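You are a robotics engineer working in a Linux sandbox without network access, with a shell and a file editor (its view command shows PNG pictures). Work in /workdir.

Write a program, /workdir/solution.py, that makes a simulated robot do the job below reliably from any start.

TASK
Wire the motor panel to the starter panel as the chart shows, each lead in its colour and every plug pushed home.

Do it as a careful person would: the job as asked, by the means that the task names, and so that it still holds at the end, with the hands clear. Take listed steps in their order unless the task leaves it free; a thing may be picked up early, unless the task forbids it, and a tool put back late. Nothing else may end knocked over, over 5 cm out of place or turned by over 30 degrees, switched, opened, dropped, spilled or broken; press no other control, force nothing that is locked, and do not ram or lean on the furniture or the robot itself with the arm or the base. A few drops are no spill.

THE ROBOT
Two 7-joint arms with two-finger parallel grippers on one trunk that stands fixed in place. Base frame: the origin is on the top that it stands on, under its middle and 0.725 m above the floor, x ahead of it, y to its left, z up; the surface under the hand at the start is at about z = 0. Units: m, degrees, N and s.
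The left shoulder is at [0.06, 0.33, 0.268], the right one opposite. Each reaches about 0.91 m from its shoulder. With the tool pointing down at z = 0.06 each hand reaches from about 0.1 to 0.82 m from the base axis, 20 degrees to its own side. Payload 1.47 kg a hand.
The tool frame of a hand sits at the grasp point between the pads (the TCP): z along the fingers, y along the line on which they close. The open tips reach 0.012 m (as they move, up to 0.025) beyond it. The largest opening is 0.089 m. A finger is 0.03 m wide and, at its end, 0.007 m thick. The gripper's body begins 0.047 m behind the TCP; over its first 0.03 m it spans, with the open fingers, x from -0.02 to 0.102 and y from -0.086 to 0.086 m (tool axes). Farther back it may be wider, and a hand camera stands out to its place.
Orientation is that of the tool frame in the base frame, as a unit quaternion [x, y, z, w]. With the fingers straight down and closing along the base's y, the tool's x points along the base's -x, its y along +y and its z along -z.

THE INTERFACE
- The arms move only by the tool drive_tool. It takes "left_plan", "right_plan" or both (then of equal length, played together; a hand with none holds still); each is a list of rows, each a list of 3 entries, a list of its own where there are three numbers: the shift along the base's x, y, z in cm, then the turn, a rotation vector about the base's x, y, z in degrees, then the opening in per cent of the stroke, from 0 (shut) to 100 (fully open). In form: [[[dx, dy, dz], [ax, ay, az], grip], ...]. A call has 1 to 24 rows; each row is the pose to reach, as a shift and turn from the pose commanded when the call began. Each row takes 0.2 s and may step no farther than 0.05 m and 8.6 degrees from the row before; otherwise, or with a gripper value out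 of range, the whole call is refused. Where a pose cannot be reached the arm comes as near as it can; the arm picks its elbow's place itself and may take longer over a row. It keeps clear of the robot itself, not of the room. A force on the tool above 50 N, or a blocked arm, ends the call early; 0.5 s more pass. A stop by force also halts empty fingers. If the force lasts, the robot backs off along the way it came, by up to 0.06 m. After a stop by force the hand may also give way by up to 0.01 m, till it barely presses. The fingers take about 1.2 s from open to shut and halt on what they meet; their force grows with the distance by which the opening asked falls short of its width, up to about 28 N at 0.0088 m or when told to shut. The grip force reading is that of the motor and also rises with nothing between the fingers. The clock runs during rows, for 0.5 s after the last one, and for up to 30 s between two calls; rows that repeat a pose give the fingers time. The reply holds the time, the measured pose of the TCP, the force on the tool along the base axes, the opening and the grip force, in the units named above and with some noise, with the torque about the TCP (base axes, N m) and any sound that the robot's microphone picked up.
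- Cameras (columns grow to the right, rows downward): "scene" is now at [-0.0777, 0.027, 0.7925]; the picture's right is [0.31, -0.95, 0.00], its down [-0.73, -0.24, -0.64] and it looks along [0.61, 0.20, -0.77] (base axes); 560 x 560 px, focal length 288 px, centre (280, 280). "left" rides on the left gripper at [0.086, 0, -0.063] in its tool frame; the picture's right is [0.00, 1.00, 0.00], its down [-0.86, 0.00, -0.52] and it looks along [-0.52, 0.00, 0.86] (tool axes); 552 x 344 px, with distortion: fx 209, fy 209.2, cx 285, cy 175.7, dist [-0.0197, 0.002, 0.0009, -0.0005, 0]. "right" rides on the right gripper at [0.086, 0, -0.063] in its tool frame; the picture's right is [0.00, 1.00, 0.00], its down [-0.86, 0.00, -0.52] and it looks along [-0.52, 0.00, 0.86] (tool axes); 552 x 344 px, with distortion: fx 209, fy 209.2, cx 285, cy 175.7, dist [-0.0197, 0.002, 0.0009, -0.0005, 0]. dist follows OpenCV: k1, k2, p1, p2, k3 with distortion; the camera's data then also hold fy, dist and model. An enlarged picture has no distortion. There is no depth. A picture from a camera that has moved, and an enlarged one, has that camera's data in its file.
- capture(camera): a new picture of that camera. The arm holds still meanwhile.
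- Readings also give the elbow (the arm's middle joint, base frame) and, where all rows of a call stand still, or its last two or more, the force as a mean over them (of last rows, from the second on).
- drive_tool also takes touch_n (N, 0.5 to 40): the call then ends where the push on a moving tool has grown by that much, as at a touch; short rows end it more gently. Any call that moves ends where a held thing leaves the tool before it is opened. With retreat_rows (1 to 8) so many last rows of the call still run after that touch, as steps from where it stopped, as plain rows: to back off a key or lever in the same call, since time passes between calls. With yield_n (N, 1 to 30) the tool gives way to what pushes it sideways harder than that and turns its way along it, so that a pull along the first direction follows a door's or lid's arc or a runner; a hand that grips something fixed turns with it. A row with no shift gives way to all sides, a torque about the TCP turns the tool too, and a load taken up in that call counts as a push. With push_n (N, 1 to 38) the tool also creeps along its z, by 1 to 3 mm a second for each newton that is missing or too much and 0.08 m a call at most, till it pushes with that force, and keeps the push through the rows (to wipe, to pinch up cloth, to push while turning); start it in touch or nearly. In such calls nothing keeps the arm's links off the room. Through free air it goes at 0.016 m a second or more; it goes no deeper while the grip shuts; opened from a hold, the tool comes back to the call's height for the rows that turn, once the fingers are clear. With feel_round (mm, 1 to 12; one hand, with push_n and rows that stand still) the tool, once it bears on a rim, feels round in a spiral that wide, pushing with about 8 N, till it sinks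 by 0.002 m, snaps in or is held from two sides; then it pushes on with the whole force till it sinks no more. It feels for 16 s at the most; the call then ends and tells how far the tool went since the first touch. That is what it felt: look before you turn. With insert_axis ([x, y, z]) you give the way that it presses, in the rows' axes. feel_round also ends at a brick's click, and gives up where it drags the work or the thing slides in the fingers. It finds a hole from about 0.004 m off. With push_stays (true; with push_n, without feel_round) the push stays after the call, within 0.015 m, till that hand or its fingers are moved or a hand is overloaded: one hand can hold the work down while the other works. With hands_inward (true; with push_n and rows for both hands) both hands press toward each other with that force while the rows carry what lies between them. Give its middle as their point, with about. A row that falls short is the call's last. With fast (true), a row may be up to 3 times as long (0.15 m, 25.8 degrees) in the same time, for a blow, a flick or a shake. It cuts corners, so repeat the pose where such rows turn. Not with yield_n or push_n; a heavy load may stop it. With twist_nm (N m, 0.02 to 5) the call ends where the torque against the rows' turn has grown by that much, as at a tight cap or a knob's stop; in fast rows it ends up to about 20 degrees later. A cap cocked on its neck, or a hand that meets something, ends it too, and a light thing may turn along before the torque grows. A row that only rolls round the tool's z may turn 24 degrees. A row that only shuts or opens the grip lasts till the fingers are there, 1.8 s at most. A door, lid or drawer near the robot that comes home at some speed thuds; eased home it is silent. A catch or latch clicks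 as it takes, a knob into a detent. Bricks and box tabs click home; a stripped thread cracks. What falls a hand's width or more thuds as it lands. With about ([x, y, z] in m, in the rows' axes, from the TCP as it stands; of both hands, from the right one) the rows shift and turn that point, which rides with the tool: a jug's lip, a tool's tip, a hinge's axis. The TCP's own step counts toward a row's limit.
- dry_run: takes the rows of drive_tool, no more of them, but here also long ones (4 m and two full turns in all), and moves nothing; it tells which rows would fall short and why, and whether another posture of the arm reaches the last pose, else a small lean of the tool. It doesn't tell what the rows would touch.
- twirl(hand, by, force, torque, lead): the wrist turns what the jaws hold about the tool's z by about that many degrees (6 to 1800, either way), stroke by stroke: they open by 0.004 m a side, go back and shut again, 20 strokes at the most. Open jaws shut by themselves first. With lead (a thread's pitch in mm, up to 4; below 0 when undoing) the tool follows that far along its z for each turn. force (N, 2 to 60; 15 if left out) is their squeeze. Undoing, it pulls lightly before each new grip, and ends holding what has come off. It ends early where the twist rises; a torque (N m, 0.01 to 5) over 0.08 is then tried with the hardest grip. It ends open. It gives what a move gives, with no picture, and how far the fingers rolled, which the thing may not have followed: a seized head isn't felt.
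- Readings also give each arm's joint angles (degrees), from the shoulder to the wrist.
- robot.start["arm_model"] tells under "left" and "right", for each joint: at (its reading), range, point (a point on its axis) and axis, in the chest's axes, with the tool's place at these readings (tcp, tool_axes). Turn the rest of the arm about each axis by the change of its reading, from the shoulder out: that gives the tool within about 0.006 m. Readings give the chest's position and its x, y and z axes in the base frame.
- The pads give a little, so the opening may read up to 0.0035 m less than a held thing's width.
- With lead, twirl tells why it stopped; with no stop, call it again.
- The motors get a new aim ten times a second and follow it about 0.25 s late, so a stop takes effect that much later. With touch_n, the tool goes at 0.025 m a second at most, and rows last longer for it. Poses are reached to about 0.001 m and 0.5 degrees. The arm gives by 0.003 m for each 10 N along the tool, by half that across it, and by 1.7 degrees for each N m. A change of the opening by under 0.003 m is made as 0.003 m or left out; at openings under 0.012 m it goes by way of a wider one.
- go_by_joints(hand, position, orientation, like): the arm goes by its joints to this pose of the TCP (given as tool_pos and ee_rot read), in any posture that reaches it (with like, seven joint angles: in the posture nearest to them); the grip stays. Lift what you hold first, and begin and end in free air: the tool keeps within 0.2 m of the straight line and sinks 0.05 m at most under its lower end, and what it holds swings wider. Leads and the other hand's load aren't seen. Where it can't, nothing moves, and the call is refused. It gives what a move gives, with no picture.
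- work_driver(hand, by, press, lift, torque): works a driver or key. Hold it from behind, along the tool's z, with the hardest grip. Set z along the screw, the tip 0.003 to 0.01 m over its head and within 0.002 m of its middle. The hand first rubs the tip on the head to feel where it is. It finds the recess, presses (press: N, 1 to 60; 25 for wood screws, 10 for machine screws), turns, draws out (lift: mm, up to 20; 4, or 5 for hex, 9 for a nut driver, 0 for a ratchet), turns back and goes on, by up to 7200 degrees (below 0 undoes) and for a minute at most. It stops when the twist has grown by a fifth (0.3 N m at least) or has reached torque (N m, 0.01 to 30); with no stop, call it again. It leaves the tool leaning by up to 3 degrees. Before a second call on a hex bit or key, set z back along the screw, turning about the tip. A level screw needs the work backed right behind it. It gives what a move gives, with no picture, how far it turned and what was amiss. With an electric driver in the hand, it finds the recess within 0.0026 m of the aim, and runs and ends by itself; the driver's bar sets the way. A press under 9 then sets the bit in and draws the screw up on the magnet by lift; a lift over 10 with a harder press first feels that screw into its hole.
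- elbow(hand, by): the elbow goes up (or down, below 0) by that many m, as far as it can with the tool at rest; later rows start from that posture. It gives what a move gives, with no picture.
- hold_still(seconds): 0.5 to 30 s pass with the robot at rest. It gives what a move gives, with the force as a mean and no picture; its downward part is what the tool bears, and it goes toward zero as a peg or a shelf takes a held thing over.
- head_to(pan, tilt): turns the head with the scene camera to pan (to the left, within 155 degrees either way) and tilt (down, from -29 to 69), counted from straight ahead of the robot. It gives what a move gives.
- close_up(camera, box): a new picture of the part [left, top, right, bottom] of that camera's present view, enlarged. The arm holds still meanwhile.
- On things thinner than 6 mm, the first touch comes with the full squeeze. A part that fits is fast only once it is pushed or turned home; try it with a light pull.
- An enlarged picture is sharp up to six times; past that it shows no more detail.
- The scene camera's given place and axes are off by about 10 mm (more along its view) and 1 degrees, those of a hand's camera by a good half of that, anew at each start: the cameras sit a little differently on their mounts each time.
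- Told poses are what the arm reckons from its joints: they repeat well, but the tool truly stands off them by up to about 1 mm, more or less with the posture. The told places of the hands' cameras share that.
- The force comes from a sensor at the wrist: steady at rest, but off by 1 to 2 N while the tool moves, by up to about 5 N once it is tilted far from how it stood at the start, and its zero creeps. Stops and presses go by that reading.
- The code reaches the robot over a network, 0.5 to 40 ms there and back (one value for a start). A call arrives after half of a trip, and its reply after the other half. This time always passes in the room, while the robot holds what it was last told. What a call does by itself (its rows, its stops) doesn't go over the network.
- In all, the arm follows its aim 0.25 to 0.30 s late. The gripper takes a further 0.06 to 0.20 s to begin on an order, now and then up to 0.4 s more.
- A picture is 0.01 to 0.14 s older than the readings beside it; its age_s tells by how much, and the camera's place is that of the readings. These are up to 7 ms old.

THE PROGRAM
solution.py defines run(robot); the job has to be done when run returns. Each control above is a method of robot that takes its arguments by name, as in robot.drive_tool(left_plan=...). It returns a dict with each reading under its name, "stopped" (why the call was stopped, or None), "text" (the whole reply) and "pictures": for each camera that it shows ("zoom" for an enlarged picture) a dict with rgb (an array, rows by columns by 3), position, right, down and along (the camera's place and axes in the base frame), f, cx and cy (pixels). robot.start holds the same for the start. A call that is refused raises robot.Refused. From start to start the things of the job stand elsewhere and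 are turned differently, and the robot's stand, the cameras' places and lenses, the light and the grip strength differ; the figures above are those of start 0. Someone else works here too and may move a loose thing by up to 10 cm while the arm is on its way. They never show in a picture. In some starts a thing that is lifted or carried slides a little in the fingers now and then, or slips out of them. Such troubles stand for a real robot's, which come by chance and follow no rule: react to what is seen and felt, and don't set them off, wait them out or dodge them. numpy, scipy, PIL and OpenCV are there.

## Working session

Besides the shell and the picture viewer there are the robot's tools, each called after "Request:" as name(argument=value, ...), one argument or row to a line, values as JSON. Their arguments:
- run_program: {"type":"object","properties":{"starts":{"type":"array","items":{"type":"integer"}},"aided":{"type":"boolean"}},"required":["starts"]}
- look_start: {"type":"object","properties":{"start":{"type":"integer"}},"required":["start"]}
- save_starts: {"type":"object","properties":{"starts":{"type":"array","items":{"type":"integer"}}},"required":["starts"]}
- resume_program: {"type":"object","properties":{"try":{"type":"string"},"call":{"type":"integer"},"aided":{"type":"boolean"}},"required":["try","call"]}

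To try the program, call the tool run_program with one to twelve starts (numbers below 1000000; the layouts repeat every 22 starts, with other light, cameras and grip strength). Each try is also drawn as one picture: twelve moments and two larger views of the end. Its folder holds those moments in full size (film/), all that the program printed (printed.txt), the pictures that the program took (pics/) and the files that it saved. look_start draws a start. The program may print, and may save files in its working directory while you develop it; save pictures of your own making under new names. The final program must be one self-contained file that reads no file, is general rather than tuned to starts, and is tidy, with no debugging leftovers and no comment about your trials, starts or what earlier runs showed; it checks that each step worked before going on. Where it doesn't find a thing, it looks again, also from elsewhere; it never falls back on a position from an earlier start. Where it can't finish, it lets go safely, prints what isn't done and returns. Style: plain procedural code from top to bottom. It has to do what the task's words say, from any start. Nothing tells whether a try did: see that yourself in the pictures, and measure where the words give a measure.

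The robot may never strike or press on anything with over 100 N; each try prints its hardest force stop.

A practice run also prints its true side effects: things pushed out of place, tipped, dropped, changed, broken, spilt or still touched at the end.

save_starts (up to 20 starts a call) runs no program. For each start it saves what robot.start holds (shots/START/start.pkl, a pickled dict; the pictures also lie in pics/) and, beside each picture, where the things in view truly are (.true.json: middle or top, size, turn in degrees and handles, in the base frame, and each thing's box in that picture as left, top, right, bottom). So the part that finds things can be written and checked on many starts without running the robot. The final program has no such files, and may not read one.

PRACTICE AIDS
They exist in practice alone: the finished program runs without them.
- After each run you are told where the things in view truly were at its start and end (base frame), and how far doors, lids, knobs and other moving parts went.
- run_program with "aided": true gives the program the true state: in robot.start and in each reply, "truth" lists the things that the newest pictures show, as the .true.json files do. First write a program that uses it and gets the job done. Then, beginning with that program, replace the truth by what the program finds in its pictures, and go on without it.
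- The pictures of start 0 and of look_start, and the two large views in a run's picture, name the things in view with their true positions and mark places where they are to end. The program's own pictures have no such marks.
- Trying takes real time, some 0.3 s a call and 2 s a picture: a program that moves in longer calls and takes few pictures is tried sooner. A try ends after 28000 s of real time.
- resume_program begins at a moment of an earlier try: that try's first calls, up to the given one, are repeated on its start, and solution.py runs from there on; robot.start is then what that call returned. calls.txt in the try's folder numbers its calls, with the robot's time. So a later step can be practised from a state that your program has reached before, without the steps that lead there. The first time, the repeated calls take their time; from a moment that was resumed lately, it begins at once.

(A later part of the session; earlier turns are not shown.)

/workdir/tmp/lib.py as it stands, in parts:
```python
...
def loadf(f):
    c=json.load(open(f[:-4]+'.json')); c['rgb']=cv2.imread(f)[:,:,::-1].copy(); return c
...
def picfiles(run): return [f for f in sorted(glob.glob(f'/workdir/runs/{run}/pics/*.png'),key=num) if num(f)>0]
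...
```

Request:
run_program(
  starts=[115,118,119,120,121,122,123,124,125,128,129,130],
)

```text
start 115: the program ran to its end; ended at 1118 s after 542 calls; force stops 0; side effects: none; picture: runs/027_start115/film.png
truly, at the start (base frame, m): brown test lead middle [0.473, 0.32, 0.003]; brown plug middle [0.528, 0.21, 0.006], turned -167.0 degrees; brown plug middle [0.473, 0.197, 0.006], turned -167.0 degrees; black test lead middle [0.841, 0.261, 0.003]; black plug middle [0.872, 0.142, 0.006], turned -178.0 degrees; black plug middle [0.816, 0.141, 0.006], turned -178.0 degrees; grey test lead middle [0.307, 0.255, 0.003]; grey plug middle [0.339, 0.136, 0.006], turned -178.0 degrees; grey plug middle [0.283, 0.134, 0.006], turned -178.0 degrees; red test lead middle [0.746, 0.268, 0.003]; red plug middle [0.785, 0.151, 0.006], turned -175.0 degrees; red plug middle [0.729, 0.146, 0.006], turned -175.0 degrees; yellow test lead middle [0.187, 0.29, 0.003]; yellow plug middle [0.193, 0.168, 0.006], turned 170.0 degrees; yellow plug middle [0.138, 0.178, 0.006], turned 170.0 degrees; blue test lead middle [0.657, 0.293, 0.003]
truly, at the end (base frame, m): brown test lead middle [0.602, 0.18, 0.023]; brown plug middle [0.47, 0.088, 0.05], turned 180.0 degrees; black test lead middle [0.568, 0.183, 0.033]; black plug middle [0.7, 0.088, 0.05], turned -180.0 degrees; black plug middle [0.436, 0.088, 0.05], turned 180.0 degrees; grey test lead middle [0.535, 0.181, 0.024]; grey plug middle [0.402, 0.088, 0.05], turned 180.0 degrees; red test lead middle [0.484, 0.173, 0.033]; red plug middle [0.632, 0.088, 0.05], turned -180.0 degrees; red plug middle [0.334, 0.088, 0.05], turned 180.0 degrees; yellow test lead middle [0.447, 0.169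, 0.038]; yellow plug middle [0.3, 0.088, 0.05], turned -166.0 degrees; yellow plug middle [0.598, 0.088, 0.05], turned -180.0 degrees; blue test lead middle [0.465, 0.194, 0.022]; blue plug middle [0.564, 0.088, 0.05], turned -180.0 degrees; blue plug middle [0.368, 0.088, 0.05], turned 180.0 degrees
brown: home in the starter panel
brown: home in the motor panel
grey: home in the starter panel
grey: home in the motor panel
green: dragged clear
green: home in the starter panel
green: home in the motor panel
blue: dragged clear
blue: home in the starter panel
blue: home in the motor panel
red: dragged clear
red: home in the starter panel
red: laid out anew
red: home in the motor panel
yellow: dragged clear
yellow: home in the starter panel
yellow: laid out anew
yellow: home in the motor panel
black: dragged clear
black: home in the starter panel
black: home in the motor panel
All seven leads are wired.

start 118: the program ran to its end; ended at 1348 s after 640 calls; force stops 0; side effects: none; picture: runs/027_start118/film.png
truly, at the start (base frame, m): brown test lead middle [0.52, 0.259, 0.003]; brown plug middle [0.539, 0.137, 0.006], turned 176.0 degrees; brown plug middle [0.483, 0.141, 0.006], turned 176.0 degrees; black test lead middle [0.806, 0.294, 0.003]; black plug middle [0.827, 0.172, 0.006], turned -178.0 degrees; black plug middle [0.778, 0.177, 0.006], turned 177.0 degrees; grey test lead middle [0.399, 0.336, 0.003]; grey plug middle [0.4, 0.212, 0.006], turned 167.0 degrees; grey plug middle [0.345, 0.225, 0.006], turned 167.0 degrees; red test lead middle [0.733, 0.247, 0.003]; red plug middle [0.731, 0.126, 0.006], turned 166.0 degrees; red plug middle [0.676, 0.137, 0.006], turned 164.0 degrees; yellow test lead middle [0.249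, 0.371, 0.001]; yellow plug middle [0.248, 0.248, 0.006], turned 166.0 degrees; yellow plug middle [0.193, 0.261, 0.006], turned 166.0 degrees; blue test lead middle [0.608, 0.286, 0.003]
truly, at the end (base frame, m): brown test lead middle [0.601, 0.18, 0.022]; brown plug middle [0.734, 0.088, 0.05], turned -180.0 degrees; brown plug middle [0.47, 0.088, 0.05], turned 180.0 degrees; black test lead middle [0.566, 0.183, 0.031]; black plug middle [0.7, 0.088, 0.05], turned -180.0 degrees; black plug middle [0.436, 0.088, 0.05], turned 180.0 degrees; grey test lead middle [0.534, 0.182, 0.026]; grey plug middle [0.666, 0.088, 0.05], turned -180.0 degrees; grey plug middle [0.402, 0.088, 0.05], turned 180.0 degrees; red test lead middle [0.483, 0.17, 0.034]; red plug middle [0.334, 0.088, 0.05], turned -1.0 degrees; red plug middle [0.632, 0.088, 0.05], turned -180.0 degrees; yellow test lead middle [0.448, 0.17, 0.041]; yellow plug middle [0.3, 0.089, 0.05], turned 176.0 degrees; yellow plug middle [0.598, 0.088, 0.05], turned -180.0 degrees; blue test lead middle [0.466, 0.194, 0.023]
brown: home in the starter panel
brown: home in the motor panel
green: home in the starter panel
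green: home in the motor panel
grey: dragged clear
grey: home in the starter panel
grey: home in the motor panel
blue: dragged clear
blue: home in the starter panel
blue: home in the motor panel
red: dragged clear
red: home in the starter panel
red: laid out anew
red: laid out anew
red: home in the motor panel
black: dragged clear
black: home in the starter panel
black: laid out anew
black: home in the motor panel
yellow: dragged clear
yellow: home in the starter panel
yellow: laid out anew
yellow: home in the motor panel
All seven leads are wired.

start 119: the program ran to its end; ended at 985 s after 491 calls; force stops 0; side effects: none; picture: runs/027_start119/film.png
truly, at the start (base frame, m): brown test lead middle [0.481, 0.322, 0.003]; brown plug middle [0.52, 0.201, 0.006], turned -167.0 degrees; brown plug middle [0.473, 0.206, 0.006], turned -171.0 degrees; black test lead middle [0.822, 0.324, 0.003]; black plug middle [0.804, 0.202, 0.006], turned 159.0 degrees; black plug middle [0.752, 0.222, 0.006], turned 159.0 degrees; grey test lead middle [0.297, 0.326, 0.003]; grey plug middle [0.342, 0.211, 0.006], turned -172.0 degrees; grey plug middle [0.286, 0.203, 0.006], turned -172.0 degrees; red test lead middle [0.681, 0.259, 0.003]; red plug middle [0.726, 0.144, 0.006], turned -172.0 degrees; red plug middle [0.67, 0.137, 0.006], turned -172.0 degrees; yellow test lead middle [0.093, 0.116, 0.003]; yellow plug middle [0.176, 0.026, 0.006], turned -151.0 degrees; yellow plug middle [0.127, -0.002, 0.006], turned -151.0 degrees; blue test lead middle [0.589, 0.293, 0.003]
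truly, at the end (base frame, m): brown test lead middle [0.602, 0.18, 0.024]; brown plug middle [0.734, 0.088, 0.05], turned -180.0 degrees; brown plug middle [0.47, 0.088, 0.05], turned 180.0 degrees; black test lead middle [0.564, 0.177, 0.03]; black plug middle [0.436, 0.088, 0.05], turned 0.0 degrees; black plug middle [0.7, 0.088, 0.05], turned -180.0 degrees; grey test lead middle [0.536, 0.183, 0.029]; grey plug middle [0.666, 0.088, 0.05], turned 180.0 degrees; grey plug middle [0.402, 0.088, 0.05], turned 180.0 degrees; red test lead middle [0.484, 0.17, 0.028]; red plug middle [0.632, 0.088, 0.05], turned -180.0 degrees; red plug middle [0.334, 0.088, 0.05], turned 180.0 degrees; yellow test lead middle [0.449, 0.167, 0.031]; yellow plug middle [0.3, 0.088, 0.05], turned 0.0 degrees; yellow plug middle [0.598, 0.088, 0.05], turned -180.0 degrees; blue test lead middle [0.465, 0.195, 0.025]
green: home in the starter panel
green: home in the motor panel
red: home in the starter panel
red: home in the motor panel
yellow: home in the starter panel
yellow: home in the motor panel
brown: dragged clear
brown: home in the starter panel
brown: home in the motor panel
black: home in the starter panel
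black: home in the motor panel
grey: cord not gripped
blue: dragged clear
blue: home in the starter panel
blue: home in the motor panel
grey: dragged clear
grey: home in the starter panel
grey: home in the motor panel
All seven leads are wired.

start 120: the program ran to its end; ended at 1122 s after 534 calls; force stops 0; side effects: none; picture: runs/027_start120/film.png
truly, at the start (base frame, m): brown test lead middle [0.516, 0.263, 0.004]; brown plug middle [0.519, 0.145, 0.006], turned 167.0 degrees; brown plug middle [0.465, 0.146, 0.006], turned 168.0 degrees; black test lead middle [0.829, 0.246, 0.003]; black plug middle [0.87, 0.13, 0.006], turned -173.0 degrees; black plug middle [0.815, 0.123, 0.006], turned -173.0 degrees; grey test lead middle [0.266, 0.324, 0.003]; grey plug middle [0.327, 0.217, 0.006], turned -164.0 degrees; grey plug middle [0.273, 0.201, 0.006], turned -164.0 degrees; red test lead middle [0.726, 0.244, 0.003]; red plug middle [0.751, 0.124, 0.006], turned 178.0 degrees; red plug middle [0.695, 0.126, 0.006], turned 178.0 degrees; yellow test lead middle [0.21, 0.174, 0.003]; yellow plug middle [0.213, 0.051, 0.006], turned 168.0 degrees; yellow plug middle [0.158, 0.063, 0.006], turned 168.0 degrees; blue test lead middle [0.583, 0.286, 0.004]
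truly, at the end (base frame, m): brown test lead middle [0.603, 0.18, 0.024]; brown plug middle [0.734, 0.088, 0.05], turned -180.0 degrees; brown plug middle [0.47, 0.088, 0.05], turned 180.0 degrees; black test lead middle [0.568, 0.182, 0.03]; black plug middle [0.7, 0.088, 0.05], turned -180.0 degrees; black plug middle [0.436, 0.088, 0.05], turned 180.0 degrees; grey test lead middle [0.532, 0.179, 0.027]; grey plug middle [0.402, 0.088, 0.05], turned 0.0 degrees; red test lead middle [0.484, 0.171, 0.027]; red plug middle [0.632, 0.088, 0.05], turned -180.0 degrees; red plug middle [0.334, 0.089, 0.05], turned 180.0 degrees; yellow test lead middle [0.448, 0.164, 0.028]; yellow plug middle [0.3, 0.088, 0.05], turned -1.0 degrees; yellow plug middle [0.598, 0.088, 0.05], turned -180.0 degrees; blue test lead middle [0.465, 0.195, 0.024]; blue plug middle [0.564, 0.088, 0.05], turned -180.0 degrees
green: home in the starter panel
green: home in the motor panel
yellow: home in the starter panel
yellow: home in the motor panel
red: dragged clear
red: home in the starter panel
red: home in the motor panel
blue: dragged clear
blue: home in the starter panel
blue: home in the motor panel
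brown: dragged clear
brown: home in the starter panel
brown: home in the motor panel
grey: home in the starter panel
grey: laid out anew
grey: home in the motor panel
black: dragged clear
black: home in the starter panel
black: laid out anew
black: home in the motor panel
All seven leads are wired.

start 121: the program ran to its end; ended at 1307 s after 617 calls; force stops 0; side effects: none; picture: runs/027_start121/film.png
truly, at the start (base frame, m): brown test lead middle [0.497, 0.322, 0.004]; brown plug middle [0.524, 0.199, 0.006], turned 179.0 degrees; brown plug middle [0.459, 0.205, 0.006], turned 178.0 degrees; black test lead middle [0.769, 0.273, 0.003]; black plug middle [0.825, 0.164, 0.006], turned -166.0 degrees; black plug middle [0.77, 0.15, 0.006], turned -166.0 degrees; grey test lead middle [0.255, 0.309, 0.003]; grey plug middle [0.337, 0.217, 0.006], turned -151.0 degrees; grey plug middle [0.288, 0.19, 0.006], turned -151.0 degrees; red test lead middle [0.69, 0.274, 0.004]; red plug middle [0.726, 0.15, 0.006], turned -173.0 degrees; red plug middle [0.667, 0.159, 0.006], turned -173.0 degrees; yellow test lead middle [0.122, 0.18, 0.003]; yellow plug middle [0.177, 0.07, 0.006], turned -167.0 degrees; yellow plug middle [0.122, 0.057, 0.006], turned -167.0 degrees; blue test lead middle [0.619, 0.271, 0.004]
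truly, at the end (base frame, m): brown test lead middle [0.602, 0.18, 0.023]; brown plug middle [0.734, 0.088, 0.05], turned -180.0 degrees; brown plug middle [0.47, 0.088, 0.05], turned 180.0 degrees; black test lead middle [0.568, 0.182, 0.028]; black plug middle [0.7, 0.088, 0.05], turned -180.0 degrees; black plug middle [0.436, 0.088, 0.05], turned -180.0 degrees; grey test lead middle [0.535, 0.181, 0.024]; grey plug middle [0.666, 0.088, 0.05], turned -180.0 degrees; grey plug middle [0.402, 0.088, 0.05], turned 180.0 degrees; red test lead middle [0.483, 0.173, 0.033]; red plug middle [0.632, 0.088, 0.05], turned -180.0 degrees; red plug middle [0.334, 0.088, 0.05], turned 179.0 degrees; yellow test lead middle [0.448, 0.166, 0.03]; yellow plug middle [0.3, 0.088, 0.05], turned -16.0 degrees; yellow plug middle [0.598, 0.088, 0.05], turned -180.0 degrees; blue test lead middle [0.463, 0.193, 0.025]
brown: home in the starter panel
brown: home in the motor panel
grey: home in the starter panel
grey: home in the motor panel
green: dragged clear
green: home in the starter panel
green: home in the motor panel
yellow: home in the starter panel
yellow: home in the motor panel
blue: dragged clear
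blue: home in the starter panel
blue: laid out anew
blue: laid out anew
blue: laid out anew
blue: laid out anew
blue: home in the motor panel
red: home in the starter panel
red: home in the motor panel
black: dragged clear
black: home in the starter panel
black: home in the motor panel
All seven leads are wired.

start 122: the program ran to its end; ended at 5921 s after 2173 calls; force stops 0; side effects: none; picture: runs/027_start122/film.png
truly, at the start (base frame, m): brown test lead middle [0.533, 0.325, 0.003]; brown plug middle [0.531, 0.202, 0.006], turned 166.0 degrees; brown plug middle [0.476, 0.216, 0.006], turned 166.0 degrees; black test lead middle [0.863, 0.21, 0.003]; black plug middle [0.878, 0.088, 0.006], turned 174.0 degrees; black plug middle [0.823, 0.094, 0.006], turned 174.0 degrees; grey test lead middle [0.274, 0.258, 0.003]; grey plug middle [0.33, 0.148, 0.006], turned -166.0 degrees; grey plug middle [0.275, 0.135, 0.006], turned -166.0 degrees; red test lead middle [0.696, 0.299, 0.003]; red plug middle [0.737, 0.183, 0.006], turned -174.0 degrees; red plug middle [0.681, 0.177, 0.006], turned -174.0 degrees; yellow test lead middle [0.247, 0.357, 0.003]; yellow plug middle [0.23, 0.237, 0.007], turned 157.0 degrees; yellow plug middle [0.175, 0.255, 0.006], turned 159.0 degrees; blue test lead middle [0.567, 0.248, 0.003]
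truly, at the end (base frame, m): brown test lead middle [0.551, 0.322, 0.015]; brown plug middle [0.567, 0.215, 0.01], turned 61.0 degrees; brown plug middle [0.545, 0.2, 0.009], turned -5.0 degrees; black test lead middle [0.863, 0.21, 0.003]; black plug middle [0.878, 0.088, 0.006], turned 174.0 degrees; black plug middle [0.823, 0.094, 0.006], turned 174.0 degrees; grey test lead middle [0.539, 0.183, 0.032]; grey plug middle [0.402, 0.088, 0.05], turned 179.0 degrees; red test lead middle [0.674, 0.195, 0.024]; red plug middle [0.565, 0.246, 0.009], turned 13.0 degrees; yellow test lead middle [0.563, 0.289, 0.019]; blue test lead middle [0.655, 0.234, 0.003]; blue plug middle [0.593, 0.165, 0.006], turned 156.0 degrees; blue plug middle [0.557, 0.159, 0.006], turned 177.0 degrees; green test lead middle [0.537, 0.29, 0.004]; green plug middle [0.53, 0.088, 0.05], turned 180.0 degrees
green: home in the starter panel
green: plug did not go in
green: plug did not go in
green: plug did not go in
green: plug did not go in
green: plug did not go in
green: plug did not go in
green: plug did not go in
green: plug did not go in
green: plug did not go in
green: plug did not go in
green: laid out anew
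green: laid out anew
green: plug did not go in
green: plug did not go in
green: plug did not go in
green: laid out anew
green: plug did not go in
green: plug did not go in
green: plug did not go in
green: plug did not go in
green: plug did not go in
green: plug did not go in
green: plug did not go in
green: plug did not go in
green: plug did not go in
green: plug did not go in
green: plug did not go in
green: plug did not go in
green: plug did not go in
green: plug did not go in
green: plug did not go in
green: plug did not go in
green: plug did not go in
green: plug did not go in
green: plug did not go in
green: plug did not go in
green: plug did not go in
green: plug did not go in
green: plug did not go in
green: plug did not go in
green: plug did not go in
green: plug did not go in
green: plug did not go in
green: plug did not go in
green: plug did not go in
green: plug did not go in
green: plug did not go in
green: laid out anew
red: home in the starter panel
red: plug did not go in
red: laid out anew
red: laid out anew
red: laid out anew
red: plug not gripped
red: plug not gripped
red: laid out anew
red: plug did not go in
grey: home in the starter panel
grey: home in the motor panel
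brown: dragged clear
yellow: dragged clear
yellow: home in the starter panel
yellow: laid out anew
yellow: plug did not go in
yellow: laid out anew
yellow: laid out anew
yellow: laid out anew
red: laid out anew
yellow: plug not gripped
Not wired: brown, black, red, yellow, blue, green.

start 123: the program ran to its end; ended at 1126 s after 541 calls; force stops 0; side effects: none; picture: runs/027_start123/film.png
truly, at the start (base frame, m): brown test lead middle [0.516, 0.268, 0.003]; brown plug middle [0.537, 0.147, 0.006], turned 177.0 degrees; brown plug middle [0.481, 0.15, 0.006], turned 177.0 degrees; black test lead middle [0.745, 0.276, 0.005]; black plug middle [0.829, 0.188, 0.006], turned -147.0 degrees; black plug middle [0.783, 0.158, 0.006], turned -151.0 degrees; grey test lead middle [0.289, 0.259, 0.003]; grey plug middle [0.322, 0.14, 0.006], turned -178.0 degrees; grey plug middle [0.266, 0.138, 0.006], turned -178.0 degrees; red test lead middle [0.712, 0.26, 0.003]; red plug middle [0.734, 0.129, 0.006], turned 178.0 degrees; red plug middle [0.673, 0.154, 0.006], turned -177.0 degrees; yellow test lead middle [0.207, 0.129, 0.003]; yellow plug middle [0.2, 0.006, 0.006], turned 164.0 degrees; yellow plug middle [0.146, 0.022, 0.006], turned 164.0 degrees; blue test lead middle [0.594, 0.268, 0.003]
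truly, at the end (base frame, m): brown test lead middle [0.602, 0.18, 0.022]; brown plug middle [0.734, 0.088, 0.05], turned -180.0 degrees; brown plug middle [0.47, 0.088, 0.05], turned 180.0 degrees; black test lead middle [0.568, 0.182, 0.027]; black plug middle [0.7, 0.088, 0.05], turned -180.0 degrees; black plug middle [0.436, 0.088, 0.05], turned 180.0 degrees; grey test lead middle [0.535, 0.181, 0.024]; grey plug middle [0.666, 0.088, 0.05], turned -180.0 degrees; grey plug middle [0.402, 0.088, 0.05], turned -180.0 degrees; red test lead middle [0.483, 0.173, 0.033]; red plug middle [0.632, 0.088, 0.05], turned -180.0 degrees; red plug middle [0.334, 0.088, 0.05], turned 180.0 degrees; yellow test lead middle [0.447, 0.164, 0.03]; yellow plug middle [0.3, 0.088, 0.05], turned 0.0 degrees; yellow plug middle [0.598, 0.088, 0.05], turned -180.0 degrees; blue test lead middle [0.466, 0.194, 0.023]
green: plug did not go in
brown: home in the starter panel
brown: plug did not go in
brown: home in the motor panel
grey: home in the starter panel
grey: home in the motor panel
yellow: home in the starter panel
yellow: home in the motor panel
green: home in the starter panel
green: home in the motor panel
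blue: dragged clear
blue: home in the starter panel
blue: home in the motor panel
red: dragged clear
red: home in the starter panel
red: home in the motor panel
black: dragged clear
black: home in the starter panel
black: home in the motor panel
All seven leads are wired.

start 124: the program ran to its end; ended at 1308 s after 609 calls; force stops 0; side effects: none; picture: runs/027_start124/film.png
truly, at the start (base frame, m): brown test lead middle [0.489, 0.268, 0.003]; brown plug middle [0.523, 0.15, 0.006], turned -177.0 degrees; brown plug middle [0.467, 0.147, 0.006], turned -177.0 degrees; black test lead middle [0.779, 0.289, 0.003]; black plug middle [0.812, 0.171, 0.006], turned -177.0 degrees; black plug middle [0.756, 0.168, 0.006], turned -177.0 degrees; grey test lead middle [0.305, 0.251, 0.003]; grey plug middle [0.323, 0.128, 0.006], turned 175.0 degrees; grey plug middle [0.267, 0.135, 0.006], turned 175.0 degrees; red test lead middle [0.676, 0.284, 0.003]; red plug middle [0.714, 0.166, 0.006], turned -176.0 degrees; red plug middle [0.658, 0.162, 0.006], turned -176.0 degrees; yellow test lead middle [0.189, 0.301, 0.003]; yellow plug middle [0.213, 0.181, 0.006], turned 178.0 degrees; yellow plug middle [0.157, 0.183, 0.006], turned 178.0 degrees; blue test lead middle [0.59, 0.301, 0.003]
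truly, at the end (base frame, m): brown test lead middle [0.602, 0.179, 0.022]; brown plug middle [0.734, 0.088, 0.05], turned -180.0 degrees; brown plug middle [0.47, 0.088, 0.05], turned 180.0 degrees; black test lead middle [0.569, 0.182, 0.027]; black plug middle [0.7, 0.088, 0.05], turned -180.0 degrees; black plug middle [0.436, 0.088, 0.05], turned 180.0 degrees; grey test lead middle [0.535, 0.181, 0.025]; grey plug middle [0.402, 0.088, 0.05], turned 180.0 degrees; red test lead middle [0.483, 0.172, 0.031]; red plug middle [0.632, 0.088, 0.05], turned -180.0 degrees; red plug middle [0.334, 0.088, 0.05], turned 180.0 degrees; yellow test lead middle [0.447, 0.17, 0.045]; yellow plug middle [0.3, 0.088, 0.05], turned 9.0 degrees; blue test lead middle [0.465, 0.195, 0.026]; blue plug middle [0.564, 0.088, 0.05], turned -180.0 degrees; blue plug middle [0.368, 0.088, 0.05], turned 180.0 degrees
brown: home in the starter panel
brown: home in the motor panel
grey: home in the starter panel
grey: home in the motor panel
green: home in the starter panel
green: laid out anew
green: laid out anew
green: laid out anew
green: home in the motor panel
red: dragged clear
red: home in the starter panel
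red: home in the motor panel
blue: dragged clear
blue: home in the starter panel
blue: home in the motor panel
black: dragged clear
black: home in the starter panel
black: home in the motor panel
yellow: dragged clear
yellow: home in the starter panel
yellow: laid out anew
yellow: home in the motor panel
All seven leads are wired.

start 125: the program ran to its end; ended at 1035 s after 513 calls; force stops 0; side effects: none; picture: runs/027_start125/film.png
truly, at the start (base frame, m): brown test lead middle [0.496, 0.273, 0.003]; brown plug middle [0.534, 0.156, 0.006], turned -175.0 degrees; brown plug middle [0.478, 0.151, 0.006], turned -175.0 degrees; black test lead middle [0.773, 0.286, 0.003]; black plug middle [0.828, 0.177, 0.006], turned -166.0 degrees; black plug middle [0.774, 0.163, 0.006], turned -166.0 degrees; grey test lead middle [0.345, 0.247, 0.003]; grey plug middle [0.324, 0.126, 0.006], turned 157.0 degrees; grey plug middle [0.273, 0.148, 0.006], turned 157.0 degrees; red test lead middle [0.653, 0.308, 0.004]; red plug middle [0.718, 0.2, 0.006], turned -159.0 degrees; red plug middle [0.668, 0.19, 0.006], turned -160.0 degrees; yellow test lead middle [0.117, 0.189, 0.003]; yellow plug middle [0.206, 0.105, 0.006], turned -147.0 degrees; yellow plug middle [0.159, 0.074, 0.006], turned -147.0 degrees; blue test lead middle [0.592, 0.279, 0.004]
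truly, at the end (base frame, m): brown test lead middle [0.602, 0.18, 0.022]; brown plug middle [0.734, 0.088, 0.05], turned -180.0 degrees; brown plug middle [0.47, 0.088, 0.05], turned 180.0 degrees; black test lead middle [0.568, 0.182, 0.027]; black plug middle [0.7, 0.088, 0.05], turned -180.0 degrees; black plug middle [0.436, 0.088, 0.05], turned 180.0 degrees; grey test lead middle [0.533, 0.182, 0.025]; grey plug middle [0.666, 0.088, 0.05], turned -180.0 degrees; grey plug middle [0.402, 0.088, 0.05], turned 180.0 degrees; red test lead middle [0.483, 0.172, 0.031]; red plug middle [0.632, 0.088, 0.05], turned -180.0 degrees; red plug middle [0.334, 0.088, 0.05], turned 180.0 degrees; yellow test lead middle [0.448, 0.162, 0.028]; yellow plug middle [0.3, 0.088, 0.05], turned 73.0 degrees; yellow plug middle [0.598, 0.088, 0.05], turned -180.0 degrees; blue test lead middle [0.465, 0.195, 0.025]
brown: home in the starter panel
brown: home in the motor panel
yellow: home in the starter panel
yellow: home in the motor panel
green: dragged clear
green: home in the starter panel
green: home in the motor panel
grey: dragged clear
grey: home in the starter panel
grey: plug did not go in
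grey: home in the motor panel
red: dragged clear
red: home in the starter panel
red: home in the motor panel
blue: dragged clear
blue: home in the starter panel
blue: home in the motor panel
black: dragged clear
black: home in the starter panel
black: home in the motor panel
All seven leads are wired.

start 128: the program ran to its end; ended at 1234 s after 570 calls; force stops 0; side effects: none; picture: runs/027_start128/film.png
truly, at the start (base frame, m): brown test lead middle [0.513, 0.28, 0.003]; brown plug middle [0.539, 0.16, 0.006], turned 179.0 degrees; brown plug middle [0.483, 0.161, 0.006], turned 179.0 degrees; black test lead middle [0.77, 0.213, 0.003]; black plug middle [0.832, 0.108, 0.006], turned -162.0 degrees; black plug middle [0.779, 0.09, 0.006], turned -162.0 degrees; grey test lead middle [0.332, 0.369, 0.001]; grey plug middle [0.397, 0.26, 0.006], turned -160.0 degrees; grey plug middle [0.342, 0.25, 0.007], turned -160.0 degrees; red test lead middle [0.691, 0.251, 0.003]; red plug middle [0.727, 0.134, 0.006], turned -175.0 degrees; red plug middle [0.671, 0.129, 0.006], turned -175.0 degrees; yellow test lead middle [0.15, 0.143, 0.003]; yellow plug middle [0.21, 0.035, 0.006], turned -164.0 degrees; yellow plug middle [0.156, 0.02, 0.006], turned -164.0 degrees; blue test lead middle [0.614, 0.266, 0.003]
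truly, at the end (base frame, m): brown test lead middle [0.626, 0.169, 0.034]; brown plug middle [0.47, 0.088, 0.05], turned -63.0 degrees; brown plug middle [0.734, 0.088, 0.05], turned -180.0 degrees; black test lead middle [0.564, 0.182, 0.028]; black plug middle [0.7, 0.088, 0.05], turned 180.0 degrees; black plug middle [0.436, 0.089, 0.05], turned 180.0 degrees; grey test lead middle [0.529, 0.172, 0.03]; grey plug middle [0.402, 0.088, 0.05], turned 18.0 degrees; grey plug middle [0.666, 0.088, 0.05], turned -179.0 degrees; red test lead middle [0.484, 0.171, 0.029]; red plug middle [0.632, 0.088, 0.05], turned -180.0 degrees; red plug middle [0.334, 0.088, 0.05], turned 179.0 degrees; yellow test lead middle [0.448, 0.163, 0.028]; yellow plug middle [0.3, 0.088, 0.05], turned 49.0 degrees; yellow plug middle [0.598, 0.088, 0.05], turned -179.0 degrees; blue test lead middle [0.466, 0.195, 0.025]
brown: plug did not go in
grey: home in the starter panel
grey: home in the motor panel
yellow: home in the starter panel
yellow: home in the motor panel
green: dragged clear
green: home in the starter panel
green: home in the motor panel
red: plug slipped out of the fingers
red: home in the starter panel
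red: home in the motor panel
blue: dragged clear
blue: home in the starter panel
blue: home in the motor panel
black: dragged clear
black: home in the starter panel
black: laid out anew
black: home in the motor panel
brown: plug did not go in
brown: home in the starter panel
brown: home in the motor panel
All seven leads are wired.

start 129: the program ran to its end; ended at 914 s after 459 calls; force stops 0; side effects: none; picture: runs/027_start129/film.png
truly, at the start (base frame, m): brown test lead middle [0.5, 0.259, 0.003]; brown plug middle [0.537, 0.14, 0.006], turned -174.0 degrees; brown plug middle [0.481, 0.138, 0.006], turned -180.0 degrees; black test lead middle [0.741, 0.18, 0.003]; black plug middle [0.832, 0.098, 0.006], turned -145.0 degrees; black plug middle [0.787, 0.066, 0.006], turned -145.0 degrees; grey test lead middle [0.325, 0.293, 0.003]; grey plug middle [0.326, 0.169, 0.006], turned 167.0 degrees; grey plug middle [0.271, 0.182, 0.006], turned 167.0 degrees; red test lead middle [0.694, 0.291, 0.005]; red plug middle [0.747, 0.177, 0.007], turned -168.0 degrees; red plug middle [0.695, 0.173, 0.008], turned -162.0 degrees; yellow test lead middle [0.223, 0.385, 0.0]; yellow plug middle [0.233, 0.263, 0.006], turned 172.0 degrees; yellow plug middle [0.178, 0.271, 0.006], turned 172.0 degrees; blue test lead middle [0.637, 0.279, 0.004]
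truly, at the end (base frame, m): brown test lead middle [0.602, 0.18, 0.023]; brown plug middle [0.734, 0.088, 0.05], turned -180.0 degrees; brown plug middle [0.47, 0.088, 0.05], turned 180.0 degrees; black test lead middle [0.568, 0.183, 0.033]; black plug middle [0.7, 0.088, 0.05], turned -180.0 degrees; black plug middle [0.436, 0.088, 0.05], turned -180.0 degrees; grey test lead middle [0.535, 0.181, 0.025]; grey plug middle [0.666, 0.088, 0.05], turned -180.0 degrees; grey plug middle [0.402, 0.088, 0.05], turned 180.0 degrees; red test lead middle [0.483, 0.172, 0.032]; red plug middle [0.632, 0.088, 0.05], turned -180.0 degrees; red plug middle [0.334, 0.088, 0.05], turned 180.0 degrees; yellow test lead middle [0.449, 0.165, 0.035]; yellow plug middle [0.3, 0.088, 0.05], turned 81.0 degrees; yellow plug middle [0.598, 0.088, 0.05], turned -180.0 degrees; blue test lead middle [0.461, 0.191, 0.036]
brown: home in the starter panel
brown: home in the motor panel
grey: home in the starter panel
grey: home in the motor panel
green: home in the starter panel
green: home in the motor panel
yellow: dragged clear
yellow: home in the starter panel
yellow: home in the motor panel
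red: home in the starter panel
red: home in the motor panel
blue: dragged clear
blue: home in the starter panel
blue: home in the motor panel
black: dragged clear
black: home in the starter panel
black: home in the motor panel
All seven leads are wired.

start 130: the program ran to its end; ended at 1404 s after 663 calls; force stops 0; side effects: none; picture: runs/027_start130/film.png
truly, at the start (base frame, m): brown test lead middle [0.48, 0.303, 0.004]; brown plug middle [0.516, 0.192, 0.006], turned -177.0 degrees; brown plug middle [0.471, 0.176, 0.006], turned -174.0 degrees; black test lead middle [0.734, 0.348, 0.003]; black plug middle [0.753, 0.227, 0.006], turned 176.0 degrees; black plug middle [0.698, 0.231, 0.006], turned 176.0 degrees; grey test lead middle [0.282, 0.25, 0.003]; grey plug middle [0.325, 0.134, 0.006], turned -173.0 degrees; grey plug middle [0.27, 0.127, 0.006], turned -173.0 degrees; red test lead middle [0.708, 0.242, 0.003]; red plug middle [0.727, 0.121, 0.006], turned 176.0 degrees; red plug middle [0.671, 0.125, 0.006], turned 176.0 degrees; yellow test lead middle [0.18, 0.132, 0.003]; yellow plug middle [0.182, 0.009, 0.006], turned 168.0 degrees; yellow plug middle [0.128, 0.02, 0.006], turned 168.0 degrees; blue test lead middle [0.555, 0.257, 0.003]
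truly, at the end (base frame, m): brown test lead middle [0.601, 0.181, 0.025]; brown plug middle [0.47, 0.088, 0.05], turned 180.0 degrees; black test lead middle [0.568, 0.182, 0.027]; black plug middle [0.7, 0.088, 0.05], turned -180.0 degrees; black plug middle [0.436, 0.088, 0.05], turned 180.0 degrees; grey test lead middle [0.535, 0.184, 0.034]; grey plug middle [0.402, 0.088, 0.05], turned 179.0 degrees; red test lead middle [0.484, 0.171, 0.037]; red plug middle [0.334, 0.088, 0.05], turned 0.0 degrees; red plug middle [0.632, 0.088, 0.05], turned -180.0 degrees; yellow test lead middle [0.446, 0.155, 0.031]; yellow plug middle [0.3, 0.088, 0.05], turned -1.0 degrees; yellow plug middle [0.598, 0.088, 0.05], turned -180.0 degrees; blue test lead middle [0.465, 0.195, 0.025]; blue plug middle [0.564, 0.088, 0.05], turned -180.0 degrees; blue plug middle [0.368, 0.088, 0.05], turned 180.0 degrees
green: home in the starter panel
green: home in the motor panel
yellow: home in the starter panel
yellow: home in the motor panel
blue: home in the starter panel
blue: home in the motor panel
brown: dragged clear
brown: home in the starter panel
brown: home in the motor panel
black: home in the starter panel
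black: home in the motor panel
red: dragged clear
red: plug did not go in
red: home in the starter panel
red: laid out anew
red: laid out anew
red: laid out anew
red: laid out anew
grey: dragged clear
grey: home in the starter panel
grey: home in the motor panel
red: home in the motor panel
All seven leads are wired.
```

```bash
cd /workdir; cmp solution.py solution_v6.py && echo same; sed -n 19,110p runs/027_start122/calls.txt | awk '{printf "%s:%s:%s  ", $1,$2,substr($4,1,5)}'; echo; ls runs/027_start122/pics | grep png | head -40 | tr '\n' ' '; ls runs/027_start122/film; cat tmp/vt.py
```

```text
same
19:26.9:drive  20:26.9:close  21:30.3:drive  22:30.3:close  23:37.5:drive  24:37.5:close  25:48.7:drive  26:48.8:close  27:50.4:drive  28:51.5:drive  29:53.0:drive  30:54.1:drive  31:55.8:drive  32:57.5:drive  33:62.9:drive  34:68.2:drive  35:84.7:hold_  36:90.0:drive  37:91.7:drive  38:92.7:drive  39:94.0:drive  40:97.5:drive  41:98.2:drive  42:99.8:drive  43:101.3:drive  44:102.8:drive  45:103.7:drive  46:104.7:drive  47:105.6:drive  48:106.5:drive  49:107.7:drive  50:109.2:drive  51:110.3:drive  52:112.1:drive  53:112.1:close  54:116.8:drive  55:116.8:close  56:118.7:drive  57:119.7:drive  58:121.1:drive  59:122.5:drive  60:123.7:drive  61:127.1:drive  62:128.0:drive  63:129.4:drive  64:147.1:drive  65:147.8:drive  66:148.7:drive  67:166.7:drive  68:167.4:drive  69:168.3:drive  70:171.5:drive  71:176.1:drive  72:177.2:drive  73:178.7:drive  74:179.7:drive  75:183.2:drive  76:183.2:close  77:186.9:drive  78:186.9:close  79:188.1:drive  80:189.1:drive  81:190.6:drive  82:191.7:drive  83:192.8:drive  84:195.1:drive  85:196.0:drive  86:197.4:drive  87:215.1:drive  88:215.8:drive  89:217.0:drive  90:234.7:drive  91:235.4:drive  92:236.3:drive  93:238.6:drive  94:242.9:drive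  95:243.8:drive  96:245.3:drive  97:246.3:drive  98:248.8:drive  99:248.8:close  100:251.3:drive  101:251.3:close  102:257.9:drive  103:257.9:close  104:265.8:drive  105:265.8:close  106:267.8:drive  107:268.7:drive  108:270.2:drive  109:271.3:drive  110:272.4:drive  
000_left.png 000_right.png 000_scene.png 005_left.png 007_left.png 008_zoom.png 010_left.png 013_left.png 015_left.png 018_left.png 020_left.png 021_zoom.png 024_zoom.png 026_zoom.png 029_zoom.png 032_zoom.png 067_zoom.png 070_zoom.png 095_zoom.png 098_zoom.png 1019_zoom.png 1021_zoom.png 1023_zoom.png 1025_zoom.png 1047_zoom.png 1049_zoom.png 1051_zoom.png 1053_zoom.png 1074_zoom.png 1076_zoom.png 1078_zoom.png 1080_zoom.png 1102_zoom.png 1104_zoom.png 1106_zoom.png 1108_zoom.png 1129_zoom.png 1131_zoom.png 1133_zoom.png 1135_zoom.png 00_0s.png
01_98s.png
02_249s.png
03_556s.png
04_1124s.png
05_1539s.png
06_1902s.png
07_2635s.png
08_3649s.png
09_4496s.png
10_5246s.png
11_5921s.png
import sys,re,glob,os,cv2,numpy as np
# usage: vt.py run cols scale t1 t2 ...  (pictures nearest to these times, or a-b ranges)
def listing(run):
    d=f'/workdir/runs/{run}'
    ts=[float(l.split()[1]) for l in open(d+'/calls.txt') if 'close_up' in l or 'capture' in l]
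    fs=sorted([f for f in glob.glob(d+'/pics/*.png') if not os.path.basename(f).startswith('000')],key=lambda f:int(os.path.basename(f).split('_')[0]))
    if len(ts)!=len(fs): print('count',len(ts),len(fs))
    return list(zip(ts[len(ts)-len(fs):],fs))
if __name__=='__main__':
    cols=int(sys.argv[2]); sc=float(sys.argv[3]); ims=[]
    for run in sys.argv[1].split(','):
        L=listing(run)
        for a in sys.argv[4:]:
            if '-' in a[1:]: lo,hi=map(float,a.split('-')); sel=[x for x in L if lo<=x[0]<=hi]
            elif a.startswith('#'): sel=[L[int(a[1:])]]
            elif a.startswith('e'): sel=[L[-int(a[1:])]]
            else: sel=[min(L,key=lambda x:abs(x[0]-float(a)))]
            for t,f in sel:
                im=cv2.imread(f); c=np.zeros((348,552,3),np.uint8)
                if im.shape[0]>348: k=min(348/im.shape[0],552/im.shape[1]); im=cv2.resize(im,None,fx=k,fy=k,interpolation=cv2.INTER_AREA)
                im=im[:348,:552]; c[:im.shape[0],:im.shape[1]]=im
                c=cv2.resize(c,None,fx=sc,fy=sc,interpolation=cv2.INTER_CUBIC if sc>1 else cv2.INTER_AREA)
                cv2.putText(c,'%s %.0fs'%(run[9:],t),(3,14),0,0.5,(255,0,255),1); ims.append(c)
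    while len(ims)%cols: ims.append(ims[0]*0)
    cv2.imwrite('/workdir/tmp/a.png',np.vstack([np.hstack(ims[i:i+cols]) for i in range(0,len(ims),cols)]))
```

View /workdir/runs/027_start122/film.png

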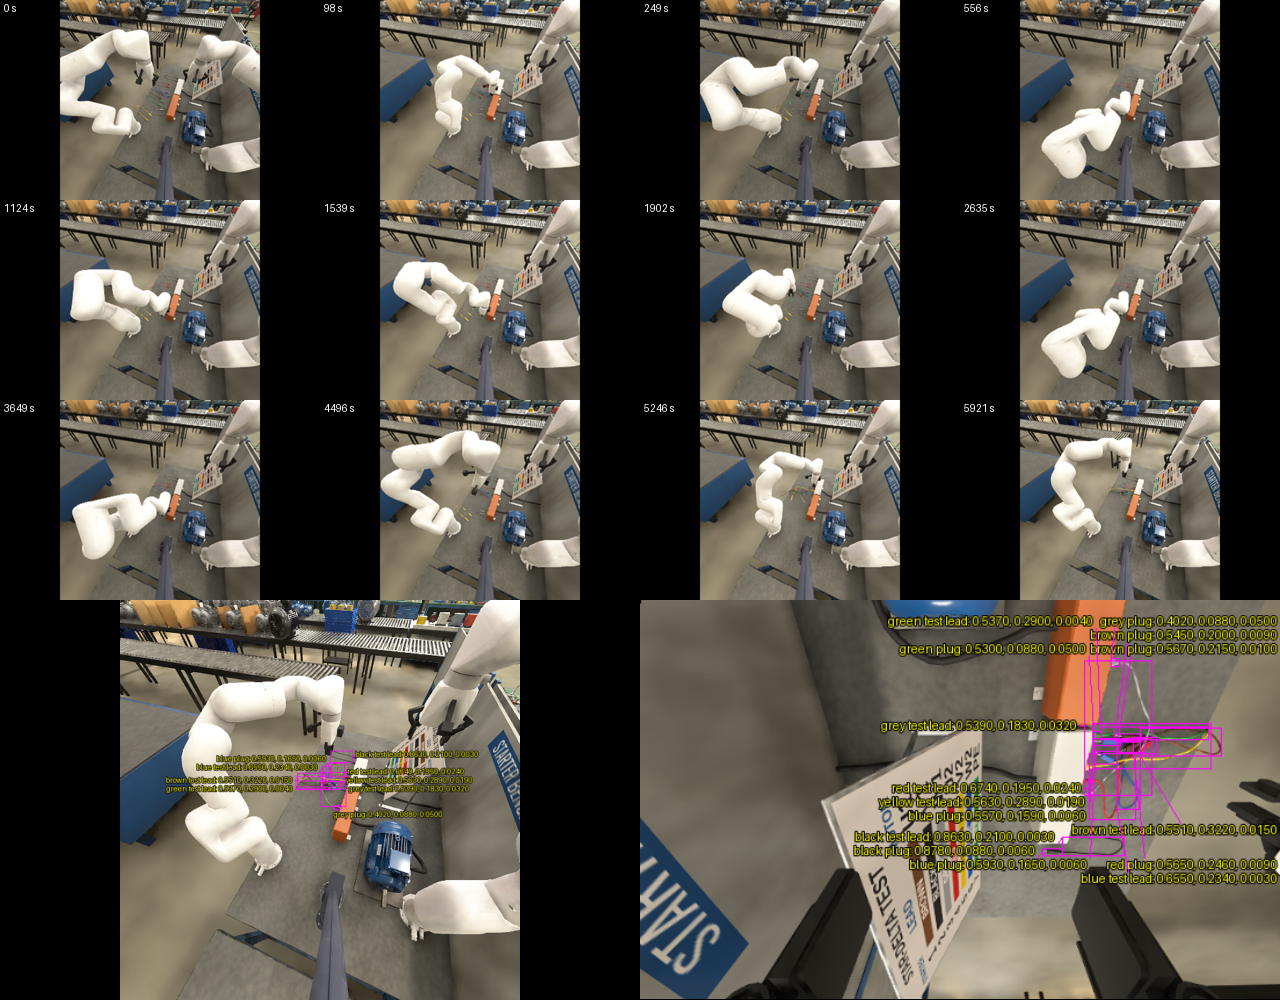

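```bash
cd /workdir/tmp; cat > startup.py <<'EOF'
import lib, sys, glob, os
from lib import picfiles, loadf
import numpy as np
TRUE = np.array([[x, .074, .05] for x in list(.266 + .034 * np.arange(7)) + list(.530 + .034 * np.arange(7))])
for run in sorted(os.path.basename(r) for a in sys.argv[1:] for r in glob.glob('/workdir/runs/' + a)):
    g = {}; exec(open('/workdir/solution.py').read(), g)
    P = (loadf(f) for f in picfiles(run))
    g['look'] = lambda job, box=None: next(P)
    g['aim_camera'] = g['go_by_joints'] = lambda *a: True
    oc = g['calibrate']; res = []
    g['calibrate'] = lambda *a: res.append(oc(*a)) or res[-1]
    job = {'mount': np.zeros(6)}
    ok = g['find_panels'](job); first = [p.copy() for p in job['panels']]; ok = ok and g['measure_panels'](job)
    print(run, ok, [(r[2], round(r[3], 3)) for r in res], 'err mm', (1000 * (job['sockets'] - TRUE)[[0, 6, 7, 13]]).round(1).tolist(), 'first', [(1000*(f[:2]-TRUE[k,:2])).round().tolist() for f,k in zip(first,(3,10))])
EOF
python startup.py '027_*'
```

```text
027_start115 True [(56, np.float64(0.03))] err mm [[-0.3, 0.5, -0.4], [0.3, 0.1, -0.4], [0.1, -0.0, -0.4], [0.8, -0.2, -0.4]] first [[5.0, 9.0], [-7.0, 13.0]]
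027_start118 True [(58, np.float64(0.025))] err mm [[0.3, 1.6, -0.6], [1.0, 1.8, -0.6], [0.7, 1.8, -0.6], [1.2, 2.0, -0.6]] first [[4.0, 0.0], [-1.0, -2.0]]
027_start119 True [(55, np.float64(0.029))] err mm [[-2.3, 1.4, -0.3], [-1.7, 0.3, -0.3], [-1.8, 0.1, -0.3], [-1.0, -1.2, -0.3]] first [[4.0, 17.0], [-3.0, 17.0]]
027_start120 True [(56, np.float64(0.031))] err mm [[-0.2, 0.6, 0.3], [0.4, 1.3, 0.3], [0.0, 1.6, 0.4], [-0.1, 2.3, 0.4]] first [[10.0, 12.0], [-2.0, 14.0]]
027_start121 True [(55, np.float64(0.039))] err mm [[-0.3, 0.6, 0.4], [0.5, 0.5, 0.4], [0.3, 0.6, 0.6], [0.8, 0.4, 0.6]] first [[1.0, -1.0], [4.0, 4.0]]
027_start122 True [(56, np.float64(0.03))] err mm [[0.6, 0.7, 0.4], [1.1, 0.7, 0.4], [0.8, 0.6, 0.3], [1.0, 0.8, 0.3]] first [[3.0, -14.0], [4.0, -12.0]]
027_start123 True [(57, np.float64(0.031))] err mm [[0.1, 0.4, -1.0], [0.8, -0.4, -1.0], [0.6, -0.5, -0.8], [1.5, -1.1, -0.8]] first [[-2.0, 7.0], [-6.0, 10.0]]
027_start124 True [(56, np.float64(0.033))] err mm [[-0.8, 1.1, -0.4], [-0.5, 0.4, -0.4], [-0.8, 0.2, -0.5], [-0.8, -0.4, -0.5]] first [[0.0, 3.0], [-0.0, -2.0]]
027_start125 True [(57, np.float64(0.029))] err mm [[0.2, 0.1, -0.7], [0.9, 0.6, -0.7], [0.6, 0.8, -0.7], [0.6, 1.2, -0.7]] first [[-1.0, 6.0], [-7.0, 7.0]]
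027_start128 True [(56, np.float64(0.03))] err mm [[-0.4, 2.2, -0.0], [-0.3, 2.0, -0.0], [-0.5, 2.0, 0.1], [-0.4, 2.0, 0.1]] first [[-11.0, 15.0], [-9.0, 16.0]]
027_start129 True [(58, np.float64(0.018))] err mm [[-0.7, 0.8, -0.5], [-0.2, 0.8, -0.5], [-0.5, 0.8, -0.6], [-0.3, 0.8, -0.6]] first [[2.0, 13.0], [-10.0, 14.0]]
027_start130 True [(53, np.float64(0.03))] err mm [[-1.3, 1.2, 0.9], [-0.7, 1.0, 0.9], [-0.9, 0.9, 0.9], [-0.7, 0.6, 0.9]] first [[-3.0, -11.0], [4.0, -9.0]]
```

```bash
cd /workdir/tmp; python vt.py 027_start122 3 0.85 30-430
```

```text
(no output)
```

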